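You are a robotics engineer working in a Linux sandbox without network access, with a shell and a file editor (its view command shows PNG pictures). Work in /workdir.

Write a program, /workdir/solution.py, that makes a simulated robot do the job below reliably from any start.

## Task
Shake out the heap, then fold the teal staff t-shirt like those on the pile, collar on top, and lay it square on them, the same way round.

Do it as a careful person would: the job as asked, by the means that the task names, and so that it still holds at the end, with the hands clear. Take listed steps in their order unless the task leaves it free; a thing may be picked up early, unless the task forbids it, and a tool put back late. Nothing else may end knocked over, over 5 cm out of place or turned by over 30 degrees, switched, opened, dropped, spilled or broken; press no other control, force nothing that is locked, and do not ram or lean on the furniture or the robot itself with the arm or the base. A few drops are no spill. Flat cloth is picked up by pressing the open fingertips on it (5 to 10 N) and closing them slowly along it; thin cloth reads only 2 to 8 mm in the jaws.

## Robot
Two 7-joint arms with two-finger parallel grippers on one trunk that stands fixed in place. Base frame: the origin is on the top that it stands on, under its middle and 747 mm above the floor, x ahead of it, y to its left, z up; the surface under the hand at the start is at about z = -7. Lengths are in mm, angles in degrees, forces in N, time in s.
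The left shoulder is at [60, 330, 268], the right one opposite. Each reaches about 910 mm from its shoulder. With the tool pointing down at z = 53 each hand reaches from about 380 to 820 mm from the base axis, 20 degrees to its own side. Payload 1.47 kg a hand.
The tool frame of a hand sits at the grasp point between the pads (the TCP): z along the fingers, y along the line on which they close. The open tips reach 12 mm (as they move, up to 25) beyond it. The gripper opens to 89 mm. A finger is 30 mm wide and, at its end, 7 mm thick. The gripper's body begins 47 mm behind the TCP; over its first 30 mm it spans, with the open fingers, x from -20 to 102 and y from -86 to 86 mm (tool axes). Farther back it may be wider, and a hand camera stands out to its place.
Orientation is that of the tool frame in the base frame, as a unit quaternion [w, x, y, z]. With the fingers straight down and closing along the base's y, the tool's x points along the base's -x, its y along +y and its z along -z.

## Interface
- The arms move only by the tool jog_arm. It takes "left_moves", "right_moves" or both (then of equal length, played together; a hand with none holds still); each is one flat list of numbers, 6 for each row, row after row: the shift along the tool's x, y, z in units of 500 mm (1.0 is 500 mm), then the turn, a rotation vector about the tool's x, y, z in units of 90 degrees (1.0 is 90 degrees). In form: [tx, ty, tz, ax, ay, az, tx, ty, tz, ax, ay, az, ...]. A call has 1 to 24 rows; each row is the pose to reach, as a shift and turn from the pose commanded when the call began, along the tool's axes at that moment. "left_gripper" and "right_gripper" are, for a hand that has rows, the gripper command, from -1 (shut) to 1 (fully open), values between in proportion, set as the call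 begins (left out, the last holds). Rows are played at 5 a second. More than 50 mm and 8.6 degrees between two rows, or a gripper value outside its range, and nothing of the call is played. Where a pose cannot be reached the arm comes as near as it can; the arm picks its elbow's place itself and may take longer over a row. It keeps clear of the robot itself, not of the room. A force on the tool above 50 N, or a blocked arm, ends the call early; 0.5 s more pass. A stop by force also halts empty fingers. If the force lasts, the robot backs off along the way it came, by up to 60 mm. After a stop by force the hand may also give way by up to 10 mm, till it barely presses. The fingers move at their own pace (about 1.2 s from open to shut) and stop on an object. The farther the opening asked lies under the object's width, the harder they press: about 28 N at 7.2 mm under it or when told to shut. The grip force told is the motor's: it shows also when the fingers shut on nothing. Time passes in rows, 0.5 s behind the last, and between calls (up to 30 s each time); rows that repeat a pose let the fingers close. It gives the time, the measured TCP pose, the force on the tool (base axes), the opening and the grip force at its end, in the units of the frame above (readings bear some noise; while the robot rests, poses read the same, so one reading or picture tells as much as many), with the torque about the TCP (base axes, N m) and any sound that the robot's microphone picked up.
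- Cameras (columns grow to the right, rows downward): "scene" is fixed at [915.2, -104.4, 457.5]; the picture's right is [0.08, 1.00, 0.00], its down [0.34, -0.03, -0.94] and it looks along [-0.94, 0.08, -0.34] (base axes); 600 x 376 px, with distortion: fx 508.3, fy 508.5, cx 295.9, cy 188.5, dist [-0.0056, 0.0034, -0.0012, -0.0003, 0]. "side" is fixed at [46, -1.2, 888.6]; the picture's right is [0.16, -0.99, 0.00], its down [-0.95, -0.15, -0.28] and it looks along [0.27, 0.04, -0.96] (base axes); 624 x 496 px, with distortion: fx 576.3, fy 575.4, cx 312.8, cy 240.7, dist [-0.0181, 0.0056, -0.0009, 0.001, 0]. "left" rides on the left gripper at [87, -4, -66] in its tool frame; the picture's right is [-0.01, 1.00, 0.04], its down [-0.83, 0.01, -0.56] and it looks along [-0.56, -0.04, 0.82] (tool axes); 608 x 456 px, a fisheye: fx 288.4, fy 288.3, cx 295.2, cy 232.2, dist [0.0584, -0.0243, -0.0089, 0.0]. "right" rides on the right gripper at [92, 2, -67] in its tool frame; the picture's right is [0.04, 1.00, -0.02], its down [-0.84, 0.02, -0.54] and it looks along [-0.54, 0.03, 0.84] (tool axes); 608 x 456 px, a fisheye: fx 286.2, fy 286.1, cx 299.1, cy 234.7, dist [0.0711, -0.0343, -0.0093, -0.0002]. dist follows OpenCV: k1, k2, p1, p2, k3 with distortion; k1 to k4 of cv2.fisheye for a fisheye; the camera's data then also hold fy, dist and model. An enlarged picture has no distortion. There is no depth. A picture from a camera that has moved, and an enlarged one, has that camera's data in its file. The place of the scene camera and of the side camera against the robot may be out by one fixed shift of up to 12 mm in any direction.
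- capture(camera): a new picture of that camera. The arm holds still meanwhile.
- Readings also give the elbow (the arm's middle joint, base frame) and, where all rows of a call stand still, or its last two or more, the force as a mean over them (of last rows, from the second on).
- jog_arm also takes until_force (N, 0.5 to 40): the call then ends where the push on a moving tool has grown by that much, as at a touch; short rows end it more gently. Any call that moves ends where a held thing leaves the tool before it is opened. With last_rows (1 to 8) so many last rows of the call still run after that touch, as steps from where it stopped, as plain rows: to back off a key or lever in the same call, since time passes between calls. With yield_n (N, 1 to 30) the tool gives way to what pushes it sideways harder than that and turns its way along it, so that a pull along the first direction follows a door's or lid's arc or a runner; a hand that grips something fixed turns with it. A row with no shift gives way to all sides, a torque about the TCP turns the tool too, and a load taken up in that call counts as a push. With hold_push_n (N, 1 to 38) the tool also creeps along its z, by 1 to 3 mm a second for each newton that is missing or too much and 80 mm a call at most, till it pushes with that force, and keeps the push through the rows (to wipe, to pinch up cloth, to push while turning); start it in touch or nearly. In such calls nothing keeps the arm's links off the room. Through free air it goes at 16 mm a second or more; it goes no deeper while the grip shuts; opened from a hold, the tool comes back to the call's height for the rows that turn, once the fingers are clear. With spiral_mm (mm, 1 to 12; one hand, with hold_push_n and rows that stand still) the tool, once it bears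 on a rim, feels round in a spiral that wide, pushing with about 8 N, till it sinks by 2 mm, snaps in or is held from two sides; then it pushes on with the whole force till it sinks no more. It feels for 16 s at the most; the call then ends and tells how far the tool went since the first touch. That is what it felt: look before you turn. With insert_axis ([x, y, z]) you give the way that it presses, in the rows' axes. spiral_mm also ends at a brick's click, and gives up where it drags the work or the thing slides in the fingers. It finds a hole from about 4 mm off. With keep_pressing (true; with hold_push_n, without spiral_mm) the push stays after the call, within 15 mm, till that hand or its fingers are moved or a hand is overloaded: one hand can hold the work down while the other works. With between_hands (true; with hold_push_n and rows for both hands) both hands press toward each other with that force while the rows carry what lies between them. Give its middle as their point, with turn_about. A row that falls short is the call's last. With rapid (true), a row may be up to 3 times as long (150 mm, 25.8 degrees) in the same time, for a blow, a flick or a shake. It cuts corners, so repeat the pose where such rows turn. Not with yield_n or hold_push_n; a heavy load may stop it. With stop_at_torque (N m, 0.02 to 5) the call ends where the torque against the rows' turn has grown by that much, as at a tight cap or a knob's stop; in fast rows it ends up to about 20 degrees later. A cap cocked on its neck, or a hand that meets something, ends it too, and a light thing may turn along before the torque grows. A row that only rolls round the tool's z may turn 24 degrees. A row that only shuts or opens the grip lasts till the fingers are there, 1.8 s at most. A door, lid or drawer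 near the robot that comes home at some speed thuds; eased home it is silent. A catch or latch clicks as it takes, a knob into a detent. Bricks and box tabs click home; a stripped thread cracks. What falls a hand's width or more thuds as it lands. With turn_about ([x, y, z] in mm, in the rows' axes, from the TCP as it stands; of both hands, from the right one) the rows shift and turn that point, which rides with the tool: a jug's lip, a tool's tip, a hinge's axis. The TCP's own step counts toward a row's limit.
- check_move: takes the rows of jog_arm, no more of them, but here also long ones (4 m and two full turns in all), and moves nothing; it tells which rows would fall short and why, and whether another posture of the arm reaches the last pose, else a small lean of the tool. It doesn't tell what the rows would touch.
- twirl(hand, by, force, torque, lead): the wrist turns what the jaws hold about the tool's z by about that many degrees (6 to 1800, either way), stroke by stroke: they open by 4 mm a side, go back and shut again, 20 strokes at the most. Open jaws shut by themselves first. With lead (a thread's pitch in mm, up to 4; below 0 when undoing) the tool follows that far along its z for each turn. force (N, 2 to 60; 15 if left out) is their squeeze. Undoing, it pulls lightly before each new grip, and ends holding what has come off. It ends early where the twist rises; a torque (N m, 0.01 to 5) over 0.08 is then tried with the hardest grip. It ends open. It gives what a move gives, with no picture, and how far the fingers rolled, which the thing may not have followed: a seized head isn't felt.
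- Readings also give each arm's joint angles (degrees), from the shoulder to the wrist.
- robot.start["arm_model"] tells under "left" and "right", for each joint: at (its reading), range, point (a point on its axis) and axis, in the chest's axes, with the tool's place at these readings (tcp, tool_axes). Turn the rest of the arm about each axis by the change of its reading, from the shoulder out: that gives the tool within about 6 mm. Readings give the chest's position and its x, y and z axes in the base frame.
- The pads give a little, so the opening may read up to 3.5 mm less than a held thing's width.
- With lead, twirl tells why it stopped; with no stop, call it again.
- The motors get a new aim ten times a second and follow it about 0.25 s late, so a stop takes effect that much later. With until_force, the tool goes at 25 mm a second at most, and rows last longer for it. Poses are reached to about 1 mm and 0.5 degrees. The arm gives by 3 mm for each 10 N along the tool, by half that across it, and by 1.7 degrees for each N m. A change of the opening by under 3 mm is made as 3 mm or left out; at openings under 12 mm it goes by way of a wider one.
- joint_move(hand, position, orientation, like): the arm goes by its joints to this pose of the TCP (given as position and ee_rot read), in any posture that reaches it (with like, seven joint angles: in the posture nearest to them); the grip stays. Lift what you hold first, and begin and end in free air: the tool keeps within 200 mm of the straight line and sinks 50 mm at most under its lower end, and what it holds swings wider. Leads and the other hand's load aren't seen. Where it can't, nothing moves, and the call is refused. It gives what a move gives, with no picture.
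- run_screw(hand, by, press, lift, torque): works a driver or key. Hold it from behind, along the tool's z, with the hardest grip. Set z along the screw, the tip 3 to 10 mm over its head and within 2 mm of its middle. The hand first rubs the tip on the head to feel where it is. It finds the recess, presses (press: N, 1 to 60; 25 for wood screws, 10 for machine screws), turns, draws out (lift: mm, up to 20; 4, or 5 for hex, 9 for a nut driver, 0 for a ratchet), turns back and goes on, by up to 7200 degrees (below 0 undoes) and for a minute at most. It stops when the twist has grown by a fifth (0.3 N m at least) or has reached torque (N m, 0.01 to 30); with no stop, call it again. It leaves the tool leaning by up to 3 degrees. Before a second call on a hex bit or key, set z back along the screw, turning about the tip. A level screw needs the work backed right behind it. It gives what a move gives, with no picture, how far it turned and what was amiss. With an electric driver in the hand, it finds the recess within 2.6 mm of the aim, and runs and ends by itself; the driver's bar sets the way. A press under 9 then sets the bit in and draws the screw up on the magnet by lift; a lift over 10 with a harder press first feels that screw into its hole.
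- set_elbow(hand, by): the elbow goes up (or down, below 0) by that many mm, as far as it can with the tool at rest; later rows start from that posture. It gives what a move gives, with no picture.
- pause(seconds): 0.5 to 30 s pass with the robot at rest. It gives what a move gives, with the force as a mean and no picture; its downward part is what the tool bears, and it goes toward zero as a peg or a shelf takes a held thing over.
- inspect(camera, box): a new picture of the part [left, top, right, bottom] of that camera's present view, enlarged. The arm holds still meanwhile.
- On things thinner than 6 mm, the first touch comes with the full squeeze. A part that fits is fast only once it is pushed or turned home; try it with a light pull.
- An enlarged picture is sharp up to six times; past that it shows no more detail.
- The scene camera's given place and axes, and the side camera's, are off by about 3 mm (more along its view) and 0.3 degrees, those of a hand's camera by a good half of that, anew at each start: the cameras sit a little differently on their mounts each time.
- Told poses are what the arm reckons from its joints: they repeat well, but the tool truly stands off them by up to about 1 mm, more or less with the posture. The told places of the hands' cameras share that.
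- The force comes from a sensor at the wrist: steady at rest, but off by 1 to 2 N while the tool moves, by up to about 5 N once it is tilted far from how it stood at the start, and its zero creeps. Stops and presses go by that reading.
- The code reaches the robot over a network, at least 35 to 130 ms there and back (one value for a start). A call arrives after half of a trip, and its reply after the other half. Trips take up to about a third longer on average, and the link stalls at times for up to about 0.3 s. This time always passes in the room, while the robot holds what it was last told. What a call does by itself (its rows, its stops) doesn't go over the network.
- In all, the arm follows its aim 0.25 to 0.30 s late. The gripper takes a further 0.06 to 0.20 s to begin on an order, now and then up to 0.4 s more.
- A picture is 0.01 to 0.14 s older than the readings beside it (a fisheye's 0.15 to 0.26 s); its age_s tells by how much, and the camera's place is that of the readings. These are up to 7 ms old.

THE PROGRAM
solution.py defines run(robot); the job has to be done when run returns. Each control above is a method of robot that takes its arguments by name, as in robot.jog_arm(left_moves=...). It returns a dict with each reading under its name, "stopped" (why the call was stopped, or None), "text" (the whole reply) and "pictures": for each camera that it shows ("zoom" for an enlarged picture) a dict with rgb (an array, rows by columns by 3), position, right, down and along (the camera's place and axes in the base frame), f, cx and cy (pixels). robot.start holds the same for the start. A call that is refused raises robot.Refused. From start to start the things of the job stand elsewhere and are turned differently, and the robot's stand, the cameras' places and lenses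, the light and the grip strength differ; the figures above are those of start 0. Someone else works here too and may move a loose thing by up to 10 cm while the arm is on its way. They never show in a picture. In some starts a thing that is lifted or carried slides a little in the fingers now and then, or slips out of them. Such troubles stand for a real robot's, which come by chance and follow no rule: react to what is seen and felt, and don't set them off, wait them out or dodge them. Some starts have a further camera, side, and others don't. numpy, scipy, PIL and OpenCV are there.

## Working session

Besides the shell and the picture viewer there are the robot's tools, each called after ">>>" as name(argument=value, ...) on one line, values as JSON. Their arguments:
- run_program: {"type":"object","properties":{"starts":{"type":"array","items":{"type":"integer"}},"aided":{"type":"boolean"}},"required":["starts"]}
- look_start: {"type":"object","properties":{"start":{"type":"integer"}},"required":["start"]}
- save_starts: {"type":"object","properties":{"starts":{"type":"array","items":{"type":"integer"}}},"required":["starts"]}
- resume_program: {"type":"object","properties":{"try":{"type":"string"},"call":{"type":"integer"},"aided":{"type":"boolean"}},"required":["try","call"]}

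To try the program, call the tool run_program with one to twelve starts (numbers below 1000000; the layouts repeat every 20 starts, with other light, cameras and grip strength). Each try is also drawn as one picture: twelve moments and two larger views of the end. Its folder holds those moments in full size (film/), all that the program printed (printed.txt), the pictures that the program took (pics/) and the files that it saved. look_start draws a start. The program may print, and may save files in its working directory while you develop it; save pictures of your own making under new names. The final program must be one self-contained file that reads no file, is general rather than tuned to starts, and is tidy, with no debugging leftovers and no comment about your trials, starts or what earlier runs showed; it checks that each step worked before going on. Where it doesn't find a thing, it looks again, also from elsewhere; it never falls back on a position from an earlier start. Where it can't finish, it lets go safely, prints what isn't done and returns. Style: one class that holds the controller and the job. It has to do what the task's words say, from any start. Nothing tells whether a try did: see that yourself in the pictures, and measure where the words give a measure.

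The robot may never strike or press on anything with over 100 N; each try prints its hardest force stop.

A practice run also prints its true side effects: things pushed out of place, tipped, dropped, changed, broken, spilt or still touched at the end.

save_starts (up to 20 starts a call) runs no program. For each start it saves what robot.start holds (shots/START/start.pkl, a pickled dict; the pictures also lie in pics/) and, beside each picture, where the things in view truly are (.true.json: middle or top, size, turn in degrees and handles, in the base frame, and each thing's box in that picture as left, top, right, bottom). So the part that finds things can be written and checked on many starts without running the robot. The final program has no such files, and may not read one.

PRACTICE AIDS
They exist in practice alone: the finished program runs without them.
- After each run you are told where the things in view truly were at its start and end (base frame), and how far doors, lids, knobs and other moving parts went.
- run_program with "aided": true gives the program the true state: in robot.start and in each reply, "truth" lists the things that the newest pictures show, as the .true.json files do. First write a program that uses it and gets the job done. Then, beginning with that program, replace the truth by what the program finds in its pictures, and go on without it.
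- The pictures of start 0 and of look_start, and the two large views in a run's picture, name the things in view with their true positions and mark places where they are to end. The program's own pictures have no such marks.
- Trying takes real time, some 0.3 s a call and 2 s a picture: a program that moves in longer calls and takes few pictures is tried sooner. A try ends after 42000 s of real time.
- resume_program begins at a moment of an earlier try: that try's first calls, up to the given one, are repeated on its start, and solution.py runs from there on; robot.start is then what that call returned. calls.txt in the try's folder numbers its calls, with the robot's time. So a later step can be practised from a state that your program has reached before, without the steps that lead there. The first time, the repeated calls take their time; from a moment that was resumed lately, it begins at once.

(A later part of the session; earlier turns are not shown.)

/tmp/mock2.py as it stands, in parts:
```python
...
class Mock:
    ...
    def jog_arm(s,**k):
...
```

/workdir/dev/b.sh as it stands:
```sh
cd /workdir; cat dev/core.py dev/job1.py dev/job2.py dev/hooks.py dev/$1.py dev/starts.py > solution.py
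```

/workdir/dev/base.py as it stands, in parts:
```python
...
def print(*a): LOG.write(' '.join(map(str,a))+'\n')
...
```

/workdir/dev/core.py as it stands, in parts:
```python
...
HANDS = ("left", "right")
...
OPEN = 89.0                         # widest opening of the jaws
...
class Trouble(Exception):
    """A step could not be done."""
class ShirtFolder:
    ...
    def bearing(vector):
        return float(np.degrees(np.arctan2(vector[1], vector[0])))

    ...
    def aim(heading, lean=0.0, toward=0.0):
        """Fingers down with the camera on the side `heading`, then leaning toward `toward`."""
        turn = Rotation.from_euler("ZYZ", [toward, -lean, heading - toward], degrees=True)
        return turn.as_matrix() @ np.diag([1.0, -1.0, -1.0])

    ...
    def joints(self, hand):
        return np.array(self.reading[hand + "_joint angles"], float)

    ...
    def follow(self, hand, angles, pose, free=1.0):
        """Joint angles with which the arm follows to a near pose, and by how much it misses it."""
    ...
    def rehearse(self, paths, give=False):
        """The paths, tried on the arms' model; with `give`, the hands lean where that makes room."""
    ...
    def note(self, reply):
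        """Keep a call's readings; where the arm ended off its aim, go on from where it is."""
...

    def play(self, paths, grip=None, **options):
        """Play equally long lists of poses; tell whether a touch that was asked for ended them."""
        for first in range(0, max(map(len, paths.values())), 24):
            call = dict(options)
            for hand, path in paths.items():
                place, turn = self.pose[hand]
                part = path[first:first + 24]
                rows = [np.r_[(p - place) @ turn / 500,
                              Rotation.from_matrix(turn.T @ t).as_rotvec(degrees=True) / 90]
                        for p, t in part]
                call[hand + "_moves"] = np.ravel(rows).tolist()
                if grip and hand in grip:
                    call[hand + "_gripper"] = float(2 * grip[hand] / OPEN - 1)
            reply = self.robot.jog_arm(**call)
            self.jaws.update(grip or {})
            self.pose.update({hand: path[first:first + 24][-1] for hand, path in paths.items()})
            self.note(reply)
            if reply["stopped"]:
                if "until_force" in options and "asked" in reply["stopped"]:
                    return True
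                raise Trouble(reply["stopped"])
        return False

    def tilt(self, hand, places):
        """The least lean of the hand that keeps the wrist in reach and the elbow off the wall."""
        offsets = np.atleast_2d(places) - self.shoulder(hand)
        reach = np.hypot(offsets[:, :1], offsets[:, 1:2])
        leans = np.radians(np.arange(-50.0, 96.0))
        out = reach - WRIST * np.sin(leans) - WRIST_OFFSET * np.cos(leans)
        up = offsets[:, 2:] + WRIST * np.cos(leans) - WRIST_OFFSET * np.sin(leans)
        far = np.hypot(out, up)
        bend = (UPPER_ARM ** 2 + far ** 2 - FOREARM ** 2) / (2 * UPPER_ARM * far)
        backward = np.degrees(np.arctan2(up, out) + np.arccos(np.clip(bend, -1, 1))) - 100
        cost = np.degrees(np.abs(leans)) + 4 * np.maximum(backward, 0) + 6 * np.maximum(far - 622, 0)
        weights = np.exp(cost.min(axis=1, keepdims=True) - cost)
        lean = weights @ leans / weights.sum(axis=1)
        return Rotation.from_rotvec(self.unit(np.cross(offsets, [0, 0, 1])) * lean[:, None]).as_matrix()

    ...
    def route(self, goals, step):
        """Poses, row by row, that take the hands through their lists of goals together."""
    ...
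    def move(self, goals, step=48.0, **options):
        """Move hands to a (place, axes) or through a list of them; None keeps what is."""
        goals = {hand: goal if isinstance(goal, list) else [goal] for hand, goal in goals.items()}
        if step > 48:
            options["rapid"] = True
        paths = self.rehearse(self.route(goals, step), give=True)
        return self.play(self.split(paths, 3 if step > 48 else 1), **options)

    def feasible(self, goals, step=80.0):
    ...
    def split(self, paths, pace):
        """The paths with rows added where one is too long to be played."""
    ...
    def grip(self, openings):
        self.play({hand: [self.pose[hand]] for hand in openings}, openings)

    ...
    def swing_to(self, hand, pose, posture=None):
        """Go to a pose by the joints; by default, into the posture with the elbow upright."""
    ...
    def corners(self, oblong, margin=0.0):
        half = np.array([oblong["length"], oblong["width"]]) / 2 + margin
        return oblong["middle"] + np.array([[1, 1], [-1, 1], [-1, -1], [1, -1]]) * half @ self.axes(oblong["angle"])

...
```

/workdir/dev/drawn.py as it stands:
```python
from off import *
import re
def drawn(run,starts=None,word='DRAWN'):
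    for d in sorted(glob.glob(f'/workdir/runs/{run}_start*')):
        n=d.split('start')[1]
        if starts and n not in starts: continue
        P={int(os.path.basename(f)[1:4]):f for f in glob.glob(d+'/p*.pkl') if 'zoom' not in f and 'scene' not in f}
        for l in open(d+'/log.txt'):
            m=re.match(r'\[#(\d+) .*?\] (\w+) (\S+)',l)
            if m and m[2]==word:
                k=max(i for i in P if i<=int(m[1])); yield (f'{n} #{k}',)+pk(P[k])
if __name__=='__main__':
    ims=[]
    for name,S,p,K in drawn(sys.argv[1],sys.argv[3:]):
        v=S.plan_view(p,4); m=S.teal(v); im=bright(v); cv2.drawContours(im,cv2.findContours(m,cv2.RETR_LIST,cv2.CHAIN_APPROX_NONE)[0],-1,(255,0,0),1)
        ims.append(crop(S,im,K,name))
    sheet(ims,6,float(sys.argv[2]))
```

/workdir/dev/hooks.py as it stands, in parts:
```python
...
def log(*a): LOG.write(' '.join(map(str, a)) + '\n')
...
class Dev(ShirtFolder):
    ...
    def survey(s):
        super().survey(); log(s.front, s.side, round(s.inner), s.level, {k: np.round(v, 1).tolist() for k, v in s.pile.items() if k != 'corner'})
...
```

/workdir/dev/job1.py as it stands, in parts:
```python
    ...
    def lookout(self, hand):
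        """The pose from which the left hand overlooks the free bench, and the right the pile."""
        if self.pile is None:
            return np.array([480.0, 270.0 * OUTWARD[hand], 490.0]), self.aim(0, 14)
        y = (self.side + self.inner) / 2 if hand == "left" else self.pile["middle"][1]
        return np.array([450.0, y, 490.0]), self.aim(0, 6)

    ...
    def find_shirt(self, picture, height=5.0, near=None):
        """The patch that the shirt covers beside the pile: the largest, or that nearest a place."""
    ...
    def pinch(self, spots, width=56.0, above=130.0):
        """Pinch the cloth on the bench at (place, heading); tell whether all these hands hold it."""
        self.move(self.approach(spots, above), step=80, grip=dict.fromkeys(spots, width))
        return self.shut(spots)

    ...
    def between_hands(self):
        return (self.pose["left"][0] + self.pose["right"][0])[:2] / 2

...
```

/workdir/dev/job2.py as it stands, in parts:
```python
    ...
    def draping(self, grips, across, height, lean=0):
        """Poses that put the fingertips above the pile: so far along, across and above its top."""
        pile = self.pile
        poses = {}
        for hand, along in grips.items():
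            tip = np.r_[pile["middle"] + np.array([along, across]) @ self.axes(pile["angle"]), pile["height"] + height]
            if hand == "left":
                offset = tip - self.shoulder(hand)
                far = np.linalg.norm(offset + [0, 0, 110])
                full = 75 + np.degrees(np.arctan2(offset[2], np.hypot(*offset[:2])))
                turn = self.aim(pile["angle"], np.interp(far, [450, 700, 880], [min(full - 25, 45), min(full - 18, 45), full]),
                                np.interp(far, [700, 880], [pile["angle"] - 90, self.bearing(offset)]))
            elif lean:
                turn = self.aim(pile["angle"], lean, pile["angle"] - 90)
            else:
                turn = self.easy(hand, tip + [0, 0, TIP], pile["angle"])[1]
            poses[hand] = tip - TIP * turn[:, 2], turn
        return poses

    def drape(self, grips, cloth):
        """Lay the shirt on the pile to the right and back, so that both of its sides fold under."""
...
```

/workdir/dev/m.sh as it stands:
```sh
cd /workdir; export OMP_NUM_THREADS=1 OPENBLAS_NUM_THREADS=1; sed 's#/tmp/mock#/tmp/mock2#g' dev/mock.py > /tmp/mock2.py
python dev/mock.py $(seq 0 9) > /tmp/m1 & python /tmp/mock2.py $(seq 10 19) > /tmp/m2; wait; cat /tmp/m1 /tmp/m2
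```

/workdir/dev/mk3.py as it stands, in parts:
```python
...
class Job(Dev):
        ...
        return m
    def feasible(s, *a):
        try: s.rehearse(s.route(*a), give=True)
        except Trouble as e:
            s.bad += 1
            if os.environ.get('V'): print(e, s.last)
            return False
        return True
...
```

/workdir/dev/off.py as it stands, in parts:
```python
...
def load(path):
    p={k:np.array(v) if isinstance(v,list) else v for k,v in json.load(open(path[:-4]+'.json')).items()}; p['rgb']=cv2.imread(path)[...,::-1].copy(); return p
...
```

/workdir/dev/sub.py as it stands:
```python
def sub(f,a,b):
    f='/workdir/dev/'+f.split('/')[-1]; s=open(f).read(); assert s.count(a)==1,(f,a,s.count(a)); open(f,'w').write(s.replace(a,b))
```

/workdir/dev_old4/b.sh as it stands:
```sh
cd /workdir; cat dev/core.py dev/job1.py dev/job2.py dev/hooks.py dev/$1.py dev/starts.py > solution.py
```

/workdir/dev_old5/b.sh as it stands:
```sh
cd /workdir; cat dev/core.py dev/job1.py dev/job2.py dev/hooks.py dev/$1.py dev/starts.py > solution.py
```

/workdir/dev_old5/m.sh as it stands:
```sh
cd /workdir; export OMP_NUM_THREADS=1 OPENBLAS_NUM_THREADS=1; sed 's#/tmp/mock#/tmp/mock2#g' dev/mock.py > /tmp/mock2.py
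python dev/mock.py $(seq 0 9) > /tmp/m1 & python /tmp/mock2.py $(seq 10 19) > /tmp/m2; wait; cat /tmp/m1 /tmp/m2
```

View /workdir/v/a.jpg

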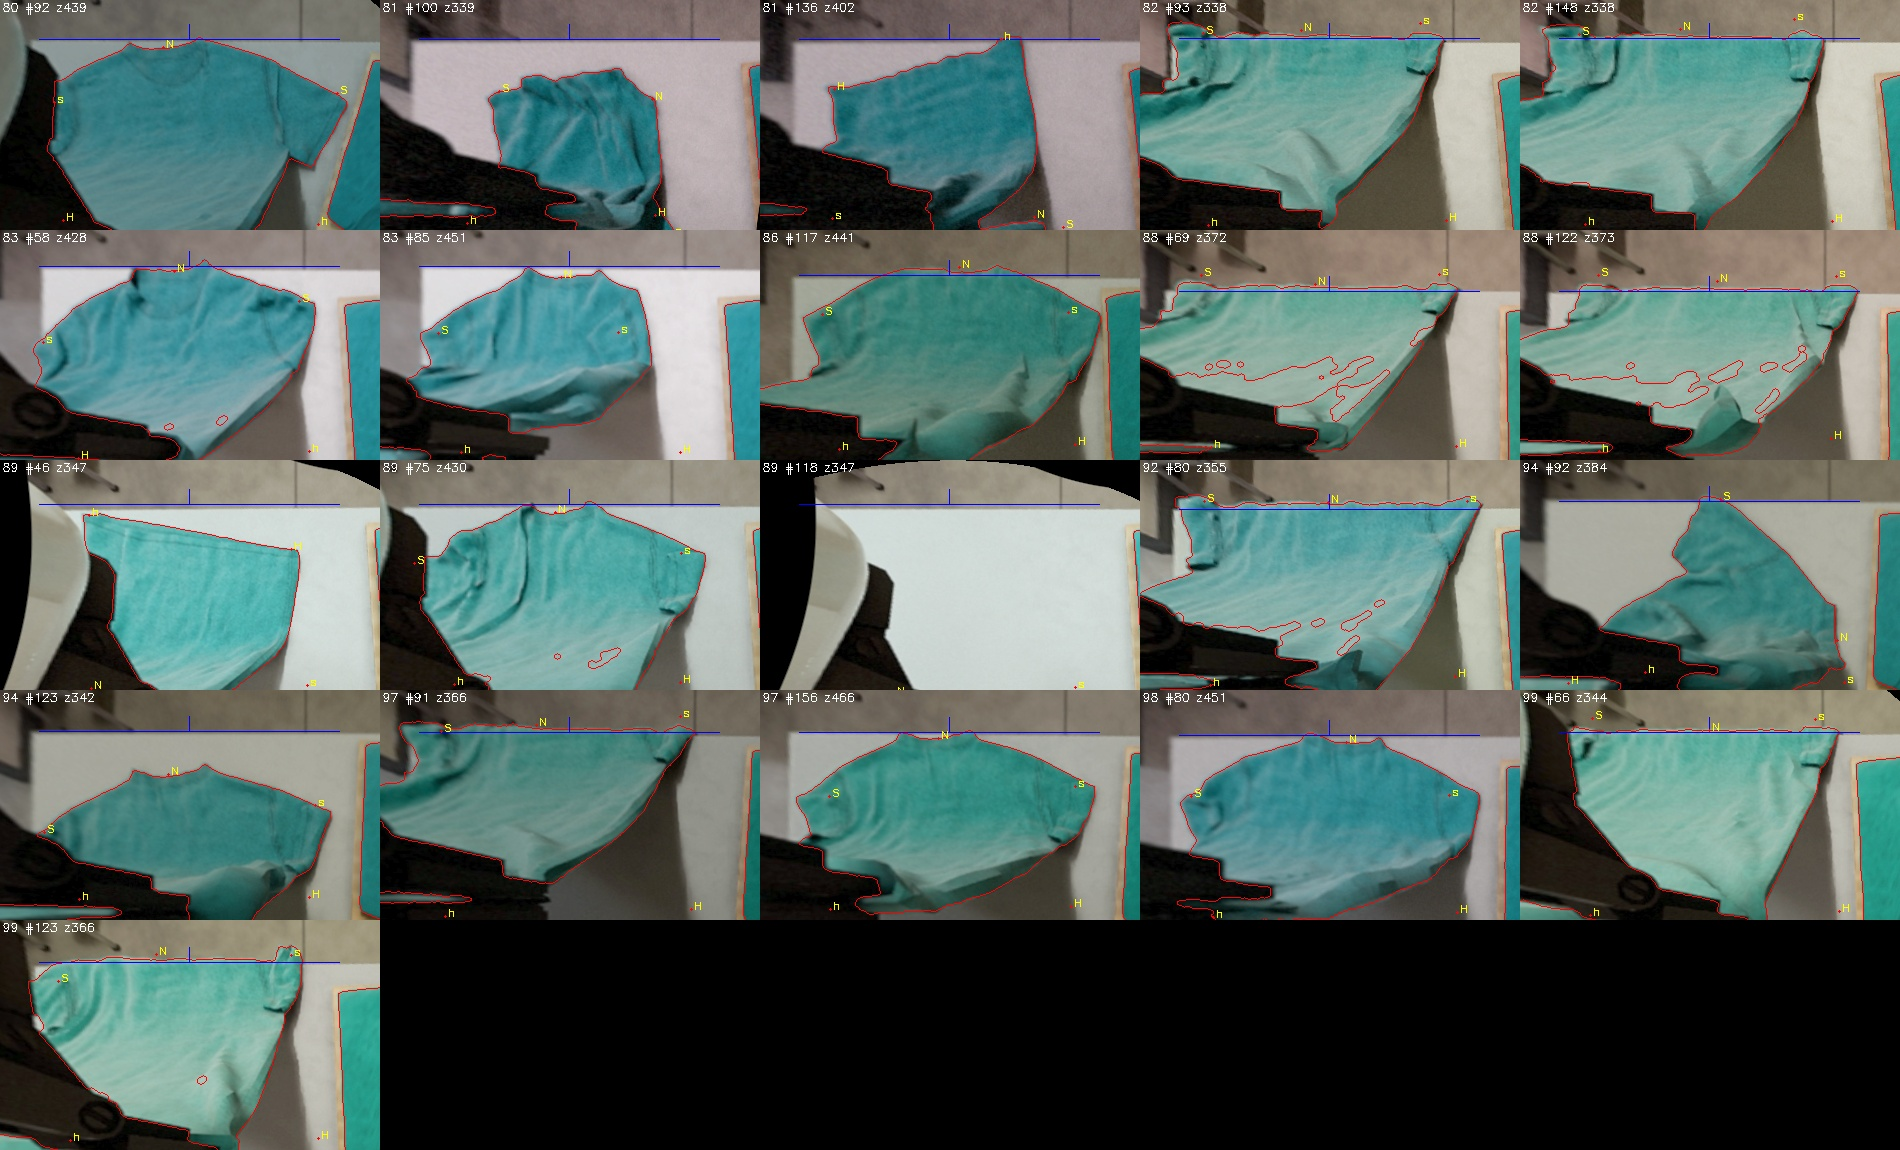

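```bash
cd /workdir/dev && cat > /tmp/r.py <<'E'
import sys; sys.path.insert(0,'/workdir/dev')
from drawn import *
CELL=2.;MO=G['MAP_ORIGIN']
def fit(S,mask):
    offsets=np.arange(-140.,141,4); far=CELL*(mask*np.arange(len(mask))[:,None]).max(axis=0); fits=[]
    for y in S.between_hands()[1]+np.arange(-88,89,4):
        edge=far[((y+offsets-MO[1])/CELL).astype(int)]
        for half in (58,66,74,82):
            shape=np.interp(np.abs(offsets)-half,[-82,-25,0,20,82],[0,3,14,0,-26])
            slope,x=np.polyfit(offsets,edge-shape,1)
            fits.append((np.abs(edge-shape-x-slope*offsets).mean(),slope,x,y,half))
    return min(fits)
neg=[]
for name,S,p,K in drawn('016',None,'DRAWN'):
    y=S.between_hands()[1]
    try: m=S.find_shirt(p,4,[S.front,y])
    except Exception: continue
    f=fit(S,m); hem=abs(K[0,0]-245)<90 and abs(K[1,0]-245)<90 and min(K[:2,2])>200
    if hem: print(name,np.round(f,2).tolist(),'front',S.front,'err',(np.array(f[2:4])-K[4,:2]).round(), round(K[4,2]))
    else: neg.append((round(f[0],1),round(f[1],2),name))
print(sorted(neg)[:12])
E
python /tmp/r.py | sed 's/np.float64//g'; for d in ../runs/017_*; do echo $d; tail -n 6 $d/log.txt | cut -c1-330; done; cat e10.py
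```

```text
80 #92 [2.16, -0.09, 595.09, 99.73, 74.0] front 610.0 err [ 0. -4.] 0
82 #93 [4.74, 0.01, 618.1, 364.95, 82.0] front 612.0 err [-9. 33.] -133
82 #94 [4.19, 0.01, 619.48, 364.95, 82.0] front 612.0 err [10. 33.] -133
82 #148 [4.54, 0.01, 616.35, 364.62, 82.0] front 612.0 err [-13.  27.] -127
82 #149 [4.36, 0.0, 617.36, 364.62, 82.0] front 612.0 err [-7. 28.] -128
83 #58 [2.03, -0.09, 606.23, 200.75, 58.0] front 616.0 err [-0. -0.] 0
83 #85 [2.56, 0.02, 593.79, 180.42, 66.0] front 616.0 err [ 0. -8.] 0
86 #117 [3.69, 0.02, 607.08, 234.62, 82.0] front 598.0 err [-7.  1.] -17
86 #120 [1.51, 0.02, 526.27, 230.62, 66.0] front 598.0 err [-1.  0.] 0
88 #69 [4.59, 0.01, 574.1, 370.04, 82.0] front 566.0 err [-6. 56.] -154
88 #70 [4.63, 0.01, 574.1, 370.04, 82.0] front 566.0 err [-0. 55.] -154
88 #122 [4.58, -0.0, 569.96, 326.68, 82.0] front 566.0 err [-16.  57.] -148
88 #123 [4.56, -0.0, 573.7, 330.68, 82.0] front 566.0 err [-10.  61.] -149
89 #32 [64.43, -0.42, 251.89, -88.0, 58.0] front 600.0 err [ -22. -370.] 228
89 #75 [2.69, -0.02, 586.5, 73.11, 66.0] front 600.0 err [ 2. -6.] 1
92 #46 [4.92, 0.18, 475.87, 201.4, 82.0] front 590.0 err [ 176. -168.] 4
92 #80 [4.81, -0.02, 599.96, 354.68, 82.0] front 590.0 err [-4. 78.] -97
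92 #81 [4.71, -0.02, 601.96, 354.68, 82.0] front 590.0 err [-0. 78.] -97
97 #91 [4.97, 0.01, 609.28, 185.49, 82.0] front 604.0 err [  -9. -131.] -125
97 #92 [4.89, 0.03, 612.04, 293.49, 82.0] front 604.0 err [ -8. -26.] -121
97 #156 [1.89, -0.05, 592.34, 276.29, 58.0] front 604.0 err [-0.  6.] 0
98 #80 [1.69, 0.09, 582.86, 207.49, 66.0] front 598.0 err [-0.  0.] 6
99 #66 [4.52, 0.0, 606.97, 112.77, 82.0] front 604.0 err [ -1. -43.] -158
99 #67 [4.13, -0.0, 607.73, 232.77, 82.0] front 604.0 err [-0. 77.] -158
99 #123 [4.65, -0.0, 609.67, 230.21, 82.0] front 604.0 err [-11.   6.] -94
99 #124 [4.62, -0.01, 611.31, 230.21, 82.0] front 604.0 err [-8.  7.] -91
[((1.6), (-0.1), '94 #123'), ((1.6), (-0.1), '94 #124'), ((3.4), (-0.22), '86 #72'), ((3.7), (0.23), '99 #87'), ((4.0), (0.21), '88 #89'), ((4.0), (0.27), '88 #141'), ((4.1), (0.26), '94 #47'), ((4.2), (-0.12), '81 #100'), ((4.2), (-0.1), '81 #101'), ((4.6), (-0.58), '80 #39'), ((4.6), (-0.23), '99 #52'), ((4.6), (-0.08), '86 #91')]
../runs/017_start80
  t 94.2 [1, 1] [ 22.  36.  43. 117.  22.   9.  20.] [ 27.  34.  -5. 101. -34.  77.  52.]
  t 96.5 [1, 1] [ 22.  36.  43. 117.  22.   9.  20.] [ 27.  34.  -5. 101. -34.  77.  52.]
  t 100.1 [1, 1] [-12. -20.  52. 126.  58.  61.   1.] [ 15. -11. -18.  86.  -3.  98.  -7.]
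  t 102.1 [1, 1] [28. -4.  3. 80. -3. 99. 34.] [ 15. -11. -18.  86.  -3.  98.  -7.]
  t 104.7 [0, 0] [ 28.  -4.   3.  80.  -3. 100.  34.] [ 15. -11. -18.  86.  -3.  98.  -6.]
[#41 96s t=105] OK x L[450,89,490] F[0.1,-0.2,0.3] o88.5 R[450,-398,490] F[-0.4,0.4,-0.1] o88.9
../runs/017_start89
  t 97.0 [1, 1] [66. 40. 12. 97. 78. -1.  0.] [ 29.  21.  -8. 122. -47.  61.  47.]
  t 98.6 [1, 0] [66. 41. 12. 97. 78. -1.  0.] [ 29.  21.  -8. 122. -47.  61.  47.]
  t 101.6 [1, 1] [ 69.  -7.  -2. 131.  37.  17.  42.] [ 16. -10. -28.  84.  -4.  99. -14.]
  t 104.2 [0, 1] [ 50.   4. -14.  70.  -3. 102.  37.] [ 16. -10. -28.  84.  -4.  99. -14.]
  t 106.6 [0, 1] [ 50.   4. -14.  70.  -3. 102.  37.] [ 16. -10. -28.  84.  -4.  99. -14.]
[#43 101s t=107] OK x L[450,48,490] F[0.1,0.2,0.1] o88.8 R[449,-462,490] F[0.1,0.1,0.1] o88.3
class Job(Dev):
    def holds(s, h): return s.jaws[h] == 0
    def note(s, r):
        off = [round(float(np.linalg.norm(s.to_bench(r[h + '_position']) - s.pose[h][0]))) for h in HANDS]
        super().note(r)
        log('  t', round(r['time'], 1), off, s.joints('left'), s.joints('right'))
        if max(off) > 5: log(r['text'][:900]); s.say('SHORT x')
    def job(s):
        s.survey()
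        for length, cloth in ((346, 352), (325, 362), (335, 340)):
            grips = {'left': 72 - length / 2, 'right': length / 2 - 35}
            for h, p in (('left', [325, s.inner + 344, 170]), ('right', [554, s.inner + 272, 170])): s.swing_to(h, (np.array(p, float), s.aim(-18)))
            s.grip(dict.fromkeys(HANDS, 0))
            try: s.drape(grips, cloth); s.say('OK x')
            except (Trouble, s.robot.Refused) as e: s.say(f'TROUBLE {e}'); s.jaws = dict.fromkeys(HANDS, 50); s.regroup()
```

```bash
cd /workdir && for d in runs/017_*; do echo $d; grep -v "^  t " $d/log.txt | cut -c1-260; done; sed -n 12,24p runs/017_start89/log.txt | cut -c1-200; sed -n 95,100p runs/016_start89/calls.txt | cut -c1-200; grep -n -B3 "row 1 steps" runs/016_start89/log.txt | cut -c1-300
```

```text
runs/017_start80
time: 13.9
left_position: [526.6, 253.5, 19.4]
left_ee_rot: [0.0, 1.0, 0.028, 0.001]
left_wrist_force: [0.3, -0.1, 0.4]
left_ft_torque: [0.01, 0.02, 0.01]
left_opening: 20.1
left_finger_force: 0.0
left_joint angles: [9.7, 21.4, -0.3, 128.1, 0.2, 30.5, 12.4]
left_elbow: [213.0, 304.3, 521.9]
right_position: [480.2, -269.8, 490.0]
right_ee_rot: [0.002, 0.993, 0.001, 0.121]
right_wrist_force: [0.1, 0.0, -0.2]
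right_ft_torque: [-0.01, 0.01, 0.0]
right_opening: 88.9
right_finger_force: 0.1
right_joint angles: [9.4, -15.3, 0.1, 93.3, -2.4, 88.3, 9.1]
right_elbow: [33.0, -333.9, 564.0]
left joints allow a turn about the tool's z of: [230.0, -200.0]
chest position: [-0.1, 0.0, 267.9]
chest axes: [[1.0, 0.0, 0.0], [0.0, 1.0, 0.0], [0.0, 0.0, 1.0]]
stopped in row 15 (left hand): the force on the tool changed by as much as was asked; the commanded pose now lies on the row's line, as far along as th
[#5 10s t=14] SHORT x L[540,224,19] F[0.3,-0.1,0.4] o20.1 R[464,-296,490] F[0.1,-0.0,-0.2] o88.9
[#8 13s t=17] PILEMOVED [-0. -2.] -0.4 L[450,89,490] F[0.1,-0.1,0.1] o88.9 R[450,-397,490] F[0.0,0.0,-0.2] o88.9
610.0 378.0 -200 [ 0.  0. -5.] {'middle': [364.3, -398.1], 'angle': -15.7, 'length': 336.0, 'width': 265.2, 'fill': 0.9, 'height': 45.0}
[#19 40s t=45] OK x L[450,88,490] F[0.1,-0.3,0.3] o88.9 R[450,-398,490] F[-0.2,-0.1,-0.1] o88.9
[#30 68s t=73] OK x L[450,89,490] F[-0.0,-0.3,0.0] o88.9 R[450,-398,490] F[0.1,0.1,0.0] o88.5
[#41 96s t=105] OK x L[450,89,490] F[0.1,-0.2,0.3] o88.5 R[450,-398,490] F[-0.4,0.4,-0.1] o88.9
runs/017_start89
time: 13.8
left_position: [523.3, 252.6, 22.8]
left_ee_rot: [0.0, 1.0, 0.013, 0.0]
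left_wrist_force: [-0.5, 0.2, 0.7]
left_ft_torque: [-0.02, -0.01, 0.0]
left_opening: 19.7
left_finger_force: 0.1
left_joint angles: [7.6, 20.5, 1.9, 128.7, -1.4, 30.8, 12.1]
left_elbow: [210.0, 308.3, 524.0]
right_position: [480.1, -269.8, 489.8]
right_ee_rot: [0.0, 0.992, 0.002, 0.124]
right_wrist_force: [0.0, -0.1, 0.0]
right_ft_torque: [0.02, 0.0, 0.0]
right_opening: 88.8
right_finger_force: 0.1
right_joint angles: [12.2, -15.6, -2.1, 93.7, -3.0, 88.0, 9.6]
right_elbow: [33.0, -338.0, 563.9]
left joints allow a turn about the tool's z of: [230.0, -210.0]
chest position: [0.0, 0.0, 268.0]
chest axes: [[1.0, 0.0, 0.0], [0.0, 1.0, 0.0], [0.0, 0.0, 1.0]]
stopped in row 15 (left hand): the force on the tool changed by as much as was asked; the commanded pose now lies on the row's line, as far along as the to
[#5 10s t=14] SHORT x L[530,238,23] F[-0.5,0.2,0.7] o19.7 R[472,-283,490] F[-0.0,-0.1,0.0] o88.8
[#8 14s t=17] PILEMOVED [-2. -4.] -1.0 L[450,51,490] F[0.2,-0.0,-0.5] o88.8 R[451,-457,490] F[-0.1,0.0,-0.2] o88.8
600.0 390.0 -293 [ 0.  0. -1.] {'middle': [386.1, -461.7], 'angle': 4.7, 'length': 336.7, 'width': 266.4, 'fill': 0.9, 'height': 45.0}
   infeasible (26,)
   infeasible (26,)
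   infeasible (26,)
   infeasible (26,)
   infeasible (26,)
   infeasible (26,)
[#19 43s t=45] OK x L[450,49,490] F[-0.0,-0.1,0.2] o88.8 R[450,-462,490] F[0.1,-0.1,-0.2] o88.8
   infeasible (26,)
   infeasible (26,)
   infeasible (26,)
   infeasible (26,)
   infeasible (26,)
   infeasible (26,)
   infeasible (26,)
[#31 71s t=75] OK x L[450,48,490] F[-0.1,-0.1,0.5] o88.8 R[450,-461,490] F[0.2,-0.1,-0.2] o88.8
   infeasible (26,)
   infeasible (26,)
   infeasible (26,)
   infeasible (26,)
   infeasible (26,)
   infeasible (26,)
[#43 101s t=107] OK x L[450,48,490] F[0.1,0.2,0.1] o88.8 R[449,-462,490] F[0.1,0.1,0.1] o88.3
left_joint angles: [7.6, 20.5, 1.9, 128.7, -1.4, 30.8, 12.1]
left_elbow: [210.0, 308.3, 524.0]
right_position: [480.1, -269.8, 489.8]
right_ee_rot: [0.0, 0.992, 0.002, 0.124]
right_wrist_force: [0.0, -0.1, 0.0]
right_ft_torque: [0.02, 0.0, 0.0]
right_opening: 88.8
right_finger_force: 0.1
right_joint angles: [12.2, -15.6, -2.1, 93.7, -3.0, 88.0, 9.6]
right_elbow: [33.0, -338.0, 563.9]
left joints allow a turn about the tool's z of: [230.0, -210.0]
chest position: [0.0, 0.0, 268.0]
chest axes: [[1.0, 0.0, 0.0], [0.0, 1.0, 0.0], [0.0, 0.0, 1.0]]
95 185.6 s jog_arm
96 190.5 s jog_arm
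97 190.5 s capture
98 194.6 s jog_arm
99 196.3 s jog_arm
100 199.8 s jog_arm
51-   infeasible (26,)
52-   infeasible (26,)
53-    [('attempt', 1221), ('attempt', 1123), ('drape', 1064), ('carry', 681), ('move', 310), ('play', 235), ('g', 1156), ('call', 68), ('_answer', 54)]
54:[#99 3955s t=195] TROUBLE row 1 steps farther than a row can; nothing moved L[290,-516,370] F[1.0,-0.4,-0.7] o7.3 R[525,-521,382] F[-0.2,0.0,-0.6] o7.6
```

```bash
cd /workdir && sed -i 's/def feasible(s, \*a):/def feasible(s, g, step=80.):/; s/s.route(\*a)/s.route(g, step)/' dev/mk3.py && sh dev/b.sh mk3 && V=1 python dev/mock.py 9 | cut -c1-150 | awk 'NR%2==0' | head -70; python - <<'E'
import pickle
s=pickle.load(open('/workdir/shots/0/start.pkl','rb')); print(s['arm_model']['left']['range'])
E
```

```text
[[-175.0, 175.0], [-116.0, 118.0], [-175.0, 175.0], [-3.0, 181.0], [-175.0, 175.0], [-95.0, 178.0], [-175.0, 175.0]]
```

```bash
cd /workdir && V=1 python dev/mock.py 9 2>&1 | cut -c1-170 | head -80
```

```text
9 t 28 gap (17, 13, (16, 12)) j3 25 0 | [Trouble('the left arm has no room at [ 250. -337.  496.]')]
```

```bash
cd /workdir && diff dev/core.py dev_old5/core.py; diff dev/job1.py dev_old5/job1.py; diff dev/job2.py dev_old5/job2.py; cat dev/mk3.py; cat /tmp/mock/log.txt | cut -c1-250
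```

```text
425d424
<         """Where a picture is clearly greener and bluer than the light's own cast makes it."""
427,429c426
<         tint = (green - red - 2) / (green + red + 1)
<         cast = np.percentile(np.r_[0, tint[(tint < 0.2) & (green > 30)]], 70)
<         mask = ((tint > np.clip(cast + 0.14, 0.11, 0.21)) & (blue > red)).astype(np.uint8)
---
>         mask = ((green - red > 0.2 * (green + red) + 2) & (blue > red)).astype(np.uint8)
import os
class Job(Dev):
    def holds(s, h): return s.jaws[h] == 0
    def margins(s, hand, angles, other):
        m = super().margins(hand, angles, other); s.last = (hand, angles.round(), int(m.argmin()), round(m.min()))
        return m
    def feasible(s, g, step=80.):
        try: s.rehearse(s.route(g, step), give=True)
        except Trouble as e:
            s.bad += 1
            if os.environ.get('V'): print(e, s.last)
            return False
        return True
    def play(s, paths, *a, **k):
        if 'left' in paths and s.jaws['left'] == 0:
            q = s.joints('left')
            for p in paths['left']:
                n = s.follow('left', q, p)[0]; s.j6 = min(s.j6, n[5]); s.dq = max(s.dq, abs(n - q).max()); q = n
                if os.environ.get('V'): print(p[0].round(), (p[1][:, 2] * 100).round(), (p[1][:, 0] * 100).round(), q.round())
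        return super().play(paths, *a, **k)
    def job(s):
        s.survey(); out = []
        for length, cloth in ((346, 352), (325, 362)):
            grips = {'left': 72 - length / 2, 'right': length / 2 - 35}; s.bad = 0; s.j6 = 99; s.dq = 0
            for h, p in (('left', [325, s.inner + 344, 30]), ('right', [554, min(s.inner + 272, 170), 30])): s.swing_to(h, (np.array(p, float), s.aim(-18)))
            s.grip(dict.fromkeys(HANDS, 0))
            try: s.drape(grips, cloth); out.append((s.bad, round(s.j6), round(s.dq)))
            except (Trouble, s.robot.Refused) as e: out.append(e); s.jaws = dict.fromkeys(HANDS, 50); s.regroup()
            if os.environ.get('V'): break
        log(out)
[#8 0s t=14] PILEMOVED [0. 0.] -0.1 L[450,62,490] F[0.0,0.0,0.0] o89 R[450,-460,490] F[0.0,0.0,0.0] o89
602.0 392.0 -268 [ 0.  0. -2.] {'middle': [376.2, -459.7], 'angle': 10.4, 'length': 350.0, 'width': 279.0, 'fill': 1.0, 'height': 45.0}
[Trouble('the left arm has no room at [ 250. -337.  496.]')]
```

```bash
cd /workdir/dev && cat > /tmp/e.py <<'E'
import sys; sys.path.insert(0,'/workdir/dev')
from sub import sub
s=open('/workdir/dev/core.py').read()
a=s.index('    def play(self'); b=s.index('    def tilt(self')
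s=s[:a]+'''    def play(self, paths, grip=None, **options):
        """Play equally long lists of poses; tell whether a touch that was asked for ended them."""
        for _ in range(12):
            paths = self.split(paths, 3 if options.get("rapid") else 1)
            stopped = self.jog({hand: path[:24] for hand, path in paths.items()}, grip or {}, options)
            if stopped:
                if "until_force" in options and "asked" in stopped:
                    return True
                raise Trouble(stopped)
            gaps = np.max([[np.linalg.norm(place - self.pose[hand][0]) for place, _ in path[:24]]
                           for hand, path in paths.items()], axis=0)
            played = len(gaps) if gaps[-1] < gaps.min() + 15 else gaps.argmin() + 1
            paths = {hand: path[played:] for hand, path in paths.items()}
            if not any(paths.values()):
                return False
        raise Trouble("an arm keeps falling short of its way")

    def jog(self, paths, grip, options):
        """Play poses in one call; tell why it was stopped, if it was."""
        call = dict(options)
        for hand, path in paths.items():
            place, turn = self.pose[hand]
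            rows = [np.r_[(p - place) @ turn / 500, Rotation.from_matrix(turn.T @ t).as_rotvec(degrees=True) / 90]
                    for p, t in path]
            call[hand + "_moves"] = np.ravel(rows).tolist()
            if hand in grip:
                call[hand + "_gripper"] = float(2 * grip[hand] / OPEN - 1)
        reply = self.robot.jog_arm(**call)
        self.jaws.update(grip)
        self.pose.update({hand: path[-1] for hand, path in paths.items()})
        self.note(reply)
        return reply["stopped"]

'''+s[b:]
open('/workdir/dev/core.py','w').write(s)
sub('core.py','''        paths = self.rehearse(self.route(goals, step), give=True)
        return self.play(self.split(paths, 3 if step > 48 else 1), **options)
''','''        return self.play(self.rehearse(self.route(goals, step), give=True), **options)
''')
E
python /tmp/e.py
cat > mk3.py <<'E'
import os
class Job(Dev):
    def holds(s, h): return s.jaws[h] == 0
    def track_pile(s): pass
    def margins(s, hand, angles, other):
        m = super().margins(hand, angles, other); s.last = (hand, angles.round(), int(m.argmin()), round(m.min()))
        return m
    def feasible(s, g, step=80.):
        try: s.rehearse(s.route(g, step), give=True)
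        except Trouble as e:
            s.bad += 1
            if os.environ.get('V'): print(e, s.last)
            return False
        return True
    def play(s, paths, *a, **k):
        if 'left' in paths and s.jaws['left'] == 0:
            q = s.joints('left')
            for p in paths['left']:
                n = s.follow('left', q, p)[0]; s.j6 = min(s.j6, n[5]); s.dq = max(s.dq, abs(n - q).max()); q = n
                if os.environ.get('V'): print(p[0].round(), (p[1][:, 2] * 100).round(), (p[1][:, 0] * 100).round(), q.round())
        return super().play(paths, *a, **k)
    def job(s):
        s.survey(); out = []; P = dict(s.pile, width=266, length=336)
        for length, cloth, dx, dy, da in ((346, 352, 0, 0, 0), (325, 365, -12, -10, 5), (330, 345, 12, -10, -5), (318, 360, -12, 10, -5)):
            s.pile = dict(P, middle=P['middle'] + [dx, dy], angle=P['angle'] + da); s.inner = s.corners(s.pile, 20)[:, 1].max()
            grips = {'left': 72 - length / 2, 'right': length / 2 - 35}; s.bad = 0; s.j6 = 99; s.dq = 0
            for h in HANDS: s.swing_to(h, s.lookout(h))
            y = min(s.inner + 272, 160)
            s.pinch({'left': (np.array([325, y + 75]), -18), 'right': (np.array([545, y]), -18)})
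            try: s.drape(grips, cloth); out.append((s.bad, round(s.j6), round(s.dq)))
            except (Trouble, s.robot.Refused) as e: out.append((str(e)[4:], s.last[2]))
            if os.environ.get('V'): break
        log(s.pile['middle'], round(P['angle']), *out)
E
cd ..; sh dev/b.sh mk3; time sh dev/m.sh
```

```text
0 t 125 gap (-2, 36, (12, 5)) j3 56 0 | [ 346. -377.] -12 (1, -15, 12) (0, -20, 11) (0, -17, 16) (0, -11, 12)
1 t 133 gap (13, 15, (17, 9)) j3 37 0 | [ 352. -249.] 8 (0, -7, 18) (0, -12, 15) (0, -6, 13) (0, 1, 13)
2 t 136 gap (11, 28, (17, 10)) j3 37 0 | [ 346. -196.] 10 (0, 0, 22) (0, -9, 23) (0, 5, 14) (0, 4, 14)
3 t 131 gap (13, 15, (17, 10)) j3 48 0 | [ 346. -278.] 7 (0, -13, 15) (0, -17, 12) (0, -14, 12) (0, -7, 14)
4 t 133 gap (13, 27, (17, 10)) j3 34 0 | [ 332. -194.] 7 (0, 4, 14) (0, -4, 23) (0, 9, 13) (0, 9, 13)
5 t 127 gap (21, 52, (13, 11)) j3 39 0 | [ 344. -206.] -5 (0, 15, 12) (0, 9, 12) (0, 18, 12) (0, 18, 12)
6 t 130 gap (12, 27, (17, 10)) j3 44 0 | [ 360. -196.] 5 (0, 8, 12) (0, 1, 18) (0, 13, 12) (0, 10, 12)
7 t 126 gap (21, 30, (13, 11)) j3 40 0 | [ 357. -169.] 0 (0, 14, 12) (0, 9, 12) (0, 18, 12) (0, 18, 12)
8 t 135 gap (13, 25, (13, 12)) j3 31 0 | [ 326. -191.] 5 (0, 4, 14) (0, -2, 21) (0, 10, 14) (0, 9, 14)
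9 t 103 gap (3, 39, (12, 5)) j3 66 0 | [ 364. -450.] 10 ('left arm has no room at [ 254. -357.  517.]', 40) ('left arm has no room at [ 251. -400.  122.]', 35) (12, -15, 61) (5, -3, 34)
10 t 125 gap (24, 51, (13, 11)) j3 39 0 | [ 343. -197.] -5 (0, 13, 12) (0, 10, 12) (0, 19, 12) (0, 18, 12)
11 t 132 gap (12, 27, (17, 10)) j3 30 0 | [ 369. -219.] 3 (0, 6, 13) (0, -2, 18) (0, 8, 13) (0, 14, 13)
12 t 136 gap (10, 28, (17, 10)) j3 39 0 | [ 349. -203.] 8 (0, 2, 19) (0, -7, 23) (0, 7, 13) (0, 5, 13)
13 t 133 gap (21, 30, (13, 10)) j3 27 0 | [ 332. -179.] 3 (0, 8, 12) (0, 3, 14) (0, 13, 12) (0, 13, 12)
14 t 127 gap (16, 27, (17, 10)) j3 34 0 | [ 365. -218.] 0 (0, 9, 12) (0, 1, 13) (0, 10, 12) (0, 15, 12)
15 t 132 gap (14, 27, (17, 10)) j3 27 0 | [ 364. -199.] 2 (0, 10, 13) (0, 4, 15) (0, 15, 13) (0, 13, 13)
16 t 145 gap (9, 29, (17, 10)) j3 43 0 | [ 338. -210.] 24 (0, -9, 18) (0, -4, 15) (0, -10, 13) (0, -9, 13)
17 t 127 gap (17, 27, (17, 10)) j3 34 0 | [ 356. -225.] -3 (0, 12, 12) (0, 3, 13) (0, 12, 12) (0, 16, 12)
18 t 133 gap (13, 27, (17, 10)) j3 42 0 | [ 335. -234.] 4 (0, 3, 15) (0, -6, 18) (0, 6, 13) (0, 10, 13)
19 t 132 gap (10, 15, (17, 9)) j3 49 0 | [ 339. -286.] 5 (0, -11, 16) (0, -15, 13) (0, -11, 12) (0, -4, 14)
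real	0m22.323s
user	0m40.658s
sys	0m1.114s
```

```bash
cd /workdir/dev && cat > /tmp/e.py <<'E'
import sys; sys.path.insert(0,'/workdir/dev')
from sub import sub
sub('job2.py','''                turn = self.aim(pile["angle"], np.interp(far, [450, 700, 880], [min(full - 25, 45), min(full - 18, 45), full]),
                                np.interp(far, [700, 880], [pile["angle"] - 90, self.bearing(offset)]))
''','''                toward = np.interp(far, [500, 800], [pile["angle"] - 90, min(pile["angle"] - 90, self.bearing(offset) - 25)])
                turn = self.aim((pile["angle"] + toward + 90) / 2,
                                np.interp(far, [450, 700, 880], [min(full - 25, 45), min(full - 18, 45), full]), toward)
''')
E
python /tmp/e.py; cd ..; sh dev/b.sh mk3; sh dev/m.sh
```

```text
0 t 124 gap (15, 13, (17, 10)) j3 31 0 | [ 346. -377.] -12 (0, 16, 12) (0, 10, 11) (0, 26, 12) (0, 22, 12)
1 t 133 gap (12, 27, (17, 10)) j3 36 0 | [ 352. -249.] 8 (0, 4, 13) (0, 0, 14) (0, 10, 12) (0, 8, 11)
2 t 133 gap (11, 27, (17, 10)) j3 32 0 | [ 346. -196.] 10 (0, 1, 17) (0, -4, 21) (0, 6, 14) (0, 4, 14)
3 t 129 gap (13, 27, (17, 10)) j3 43 0 | [ 346. -278.] 7 (0, 4, 12) (0, 2, 13) (0, 4, 13) (0, 3, 13)
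4 t 133 gap (13, 27, (17, 10)) j3 28 0 | [ 332. -194.] 7 (0, 4, 13) (0, -1, 17) (0, 9, 13) (0, 9, 13)
5 t 127 gap (21, 52, (13, 11)) j3 39 0 | [ 344. -206.] -5 (0, 15, 12) (0, 10, 12) (0, 18, 12) (0, 18, 12)
6 t 130 gap (12, 27, (17, 10)) j3 40 0 | [ 360. -196.] 5 (0, 8, 12) (0, 3, 13) (0, 14, 12) (0, 10, 12)
7 t 126 gap (21, 30, (13, 11)) j3 40 0 | [ 357. -169.] 0 (0, 14, 12) (0, 9, 12) (0, 18, 12) (0, 18, 12)
8 t 132 gap (13, 25, (13, 12)) j3 29 0 | [ 326. -191.] 5 (0, 4, 14) (0, 0, 17) (0, 10, 14) (0, 9, 14)
9 t 131 gap (9, 53, (16, 15)) j3 39 0 | [ 364. -450.] 10 (9, 8, 14) (11, 10, 12) (10, 16, 15) (6, 10, 11)
10 t 125 gap (24, 51, (13, 11)) j3 37 0 | [ 343. -197.] -5 (0, 13, 12) (0, 10, 12) (0, 19, 12) (0, 18, 12)
11 t 132 gap (12, 27, (17, 10)) j3 27 0 | [ 369. -219.] 3 (0, 9, 13) (0, 4, 13) (0, 15, 13) (0, 14, 13)
12 t 133 gap (10, 27, (17, 10)) j3 31 0 | [ 349. -203.] 8 (0, 3, 14) (0, -2, 19) (0, 8, 13) (0, 5, 13)
13 t 133 gap (21, 30, (13, 10)) j3 26 0 | [ 332. -179.] 3 (0, 8, 12) (0, 3, 12) (0, 13, 12) (0, 13, 12)
14 t 127 gap (16, 27, (17, 10)) j3 32 0 | [ 365. -218.] 0 (0, 13, 12) (0, 7, 12) (0, 15, 12) (0, 15, 12)
15 t 132 gap (14, 27, (17, 10)) j3 26 0 | [ 364. -199.] 2 (0, 10, 13) (0, 5, 13) (0, 16, 13) (0, 13, 13)
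16 t 132 gap (7, 28, (13, 11)) j3 39 0 | [ 338. -210.] 24 (0, -9, 17) ('left arm has no room at [ 190. -126.  147.]', 20) (0, -5, 19) (0, -6, 21)
17 t 127 gap (17, 27, (17, 10)) j3 33 0 | [ 356. -225.] -3 (0, 14, 12) (0, 9, 12) (0, 17, 12) (0, 16, 12)
18 t 133 gap (12, 27, (17, 10)) j3 29 0 | [ 335. -234.] 4 (0, 5, 13) (0, 0, 14) (0, 11, 13) (0, 10, 13)
19 t 129 gap (13, 15, (17, 9)) j3 38 0 | [ 339. -286.] 5 (0, 4, 14) (0, 1, 14) (0, 4, 12) (0, 3, 13)
```

```bash
cd /workdir/dev && cat > /tmp/e.py <<'E'
import sys; sys.path.insert(0,'/workdir/dev')
from sub import sub
sub('job2.py','''                toward = np.interp(far, [500, 800], [pile["angle"] - 90, min(pile["angle"] - 90, self.bearing(offset) - 25)])
                turn = self.aim((pile["angle"] + toward + 90) / 2,
                                np.interp(far, [450, 700, 880], [min(full - 25, 45), min(full - 18, 45), full]), toward)
''','''                slope = np.interp(far, [450, 700, 900], [min(full - 30, 45), min(full - 23, 45), full])
                turn = self.aim(pile["angle"], slope, min(pile["angle"] - 90, self.bearing(offset) - 22))
''')
sub('job2.py','full = 75 +','full = 80 +')
E
python /tmp/e.py; cd ..; sh dev/b.sh mk3; sh dev/m.sh; grep -h "'middle'" runs/01[2-7]_start*/log.txt | sed "s/.*'middle': //; s/, 'length.*//" | sort -t: -k2 -n | awk 'NR<4||NR>50'
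```

```text
0 t 124 gap (15, 14, (17, 9)) j3 31 0 | [ 346. -377.] -12 (0, 14, 12) (0, 10, 11) (0, 26, 12) (0, 22, 12)
1 t 133 gap (11, 27, (17, 10)) j3 35 0 | [ 352. -249.] 8 (0, 8, 11) (0, 6, 12) (0, 9, 12) (0, 8, 11)
2 t 133 gap (11, 15, (17, 10)) j3 30 0 | [ 346. -196.] 10 (0, 3, 14) (0, 0, 14) (0, 6, 14) (0, 6, 14)
3 t 131 gap (10, 30, (16, 15)) j3 42 0 | [ 346. -278.] 7 (0, 8, 12) (0, 9, 12) (0, 3, 13) (0, 8, 13)
4 t 133 gap (13, 27, (17, 10)) j3 27 0 | [ 332. -194.] 7 (0, 8, 13) (0, 6, 13) (0, 9, 13) (0, 9, 13)
5 t 127 gap (21, 52, (13, 11)) j3 39 0 | [ 344. -206.] -5 (0, 15, 12) (0, 10, 12) (0, 18, 12) (0, 18, 12)
6 t 130 gap (12, 27, (17, 10)) j3 42 0 | [ 360. -196.] 5 (0, 8, 12) (0, 6, 12) (0, 13, 12) (0, 10, 12)
7 t 126 gap (21, 30, (13, 11)) j3 40 0 | [ 357. -169.] 0 (0, 14, 12) (0, 9, 12) (0, 18, 12) (0, 18, 12)
8 t 132 gap (13, 25, (13, 12)) j3 28 0 | [ 326. -191.] 5 (0, 8, 14) (0, 4, 14) (0, 10, 14) (0, 9, 14)
9 t 131 gap (12, 42, (13, 11)) j3 39 0 | [ 364. -450.] 10 (8, 9, 11) (10, 10, 15) (9, 17, 12) (6, 11, 15)
10 t 125 gap (24, 51, (13, 11)) j3 38 0 | [ 343. -197.] -5 (0, 13, 12) (0, 10, 12) (0, 19, 12) (0, 18, 12)
11 t 132 gap (11, 27, (17, 10)) j3 27 0 | [ 369. -219.] 3 (0, 9, 13) (0, 7, 13) (0, 15, 13) (0, 14, 13)
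12 t 133 gap (10, 27, (17, 10)) j3 29 0 | [ 349. -203.] 8 (0, 5, 13) (0, 1, 13) (0, 8, 13) (0, 7, 13)
13 t 133 gap (21, 18, (13, 10)) j3 25 0 | [ 332. -179.] 3 (0, 9, 12) (0, 8, 12) (0, 13, 12) (0, 13, 12)
14 t 127 gap (16, 27, (17, 10)) j3 32 0 | [ 365. -218.] 0 (0, 12, 12) (0, 8, 12) (0, 15, 12) (0, 15, 12)
15 t 132 gap (14, 27, (17, 10)) j3 25 0 | [ 364. -199.] 2 (0, 10, 13) (0, 6, 13) (0, 15, 13) (0, 13, 13)
16 t 135 gap (3, 28, (13, 11)) j3 62 0 | [ 338. -210.] 24 (0, 1, 19) (0, 0, 43) (0, 2, 13) (0, 0, 16)
17 t 127 gap (17, 27, (17, 10)) j3 33 0 | [ 356. -225.] -3 (0, 14, 12) (0, 9, 12) (0, 17, 12) (0, 16, 12)
18 t 133 gap (11, 27, (17, 10)) j3 28 0 | [ 335. -234.] 4 (0, 8, 13) (0, 6, 13) (0, 10, 13) (0, 10, 13)
19 t 131 gap (10, 27, (17, 10)) j3 39 0 | [ 339. -286.] 5 (0, 8, 14) (0, 6, 15) (0, 3, 12) (0, 8, 13)
[364.1, -391.0], 'angle': -16.2
[364.3, -398.4], 'angle': -15.8
[364.3, -398.1], 'angle': -15.7
```

```bash
cd /workdir && python - <<'E'
import glob,re,collections
D=collections.defaultdict(list)
for f in glob.glob('runs/01[2-7]_start*/log.txt'):
    n=int(f.split('start')[1].split('/')[0])
    for l in open(f):
        m=re.match(r"([\d.]+) ([\d.]+) (-?\d+).*'middle': \[(.*?), (.*?)\], 'angle': (.*?),",l)
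        if m: D[n%20].append(tuple(round(float(x)) for x in m.groups()))
for k in sorted(D): print(k,*sorted(set(D[k])))
E
```

```text
0 (610, 374, -200, 364, -398, -16) (610, 378, -200, 364, -398, -16) (610, 382, -193, 367, -390, -15) (610, 382, -188, 370, -384, -15) (616, 380, -193, 364, -391, -16)
1 (604, 588, -67, 389, -241, 7) (610, 586, -73, 390, -246, 6)
2 (610, 600, -34, 372, -206, 6) (612, 600, -37, 369, -210, 6)
3 (612, 468, -113, 377, -283, 5) (612, 482, -109, 379, -279, 6) (614, 474, -111, 374, -278, 5) (616, 476, -115, 375, -281, 4)
4 (610, 578, -37, 362, -198, 2) (612, 578, -39, 359, -199, 3)
5 (606, 596, -46, 371, -213, -5) (612, 598, -46, 370, -216, -5)
6 (594, 580, -33, 393, -198, 4) (598, 576, -38, 390, -201, 3)
7 (604, 586, -22, 385, -178, 1) (606, 582, -24, 379, -178, 1)
8 (566, 618, -45, 349, -203, 2) (568, 616, -49, 347, -206, 1) (570, 620, -40, 354, -198, 2)
9 (600, 390, -293, 386, -462, 5) (600, 390, -292, 386, -460, 5) (602, 394, -291, 385, -460, 5) (602, 394, -283, 390, -452, 5)
10 (608, 568, -26, 378, -200, -7) (610, 560, -30, 366, -203, -6)
11 (606, 586, -75, 395, -230, 1) (608, 580, -77, 390, -231, 0)
12 (590, 592, -42, 374, -210, 5) (594, 590, -46, 374, -214, 5)
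13 (578, 630, -22, 361, -181, 2) (578, 634, -28, 363, -185, 0)
14 (606, 586, -59, 398, -215, -1) (610, 590, -58, 394, -215, -1)
15 (606, 600, -55, 387, -216, -2) (606, 610, -55, 385, -217, -3)
16 (598, 580, -9, 362, -218, 20) (602, 580, -7, 361, -216, 20) (604, 578, -16, 360, -223, 19)
17 (602, 582, -77, 382, -234, -1) (604, 576, -78, 380, -239, -2)
18 (598, 570, -91, 361, -244, 0) (600, 558, -95, 361, -249, 0)
19 (604, 468, -126, 373, -286, 2) (604, 470, -126, 374, -287, 3) (604, 472, -121, 368, -285, 3)
```

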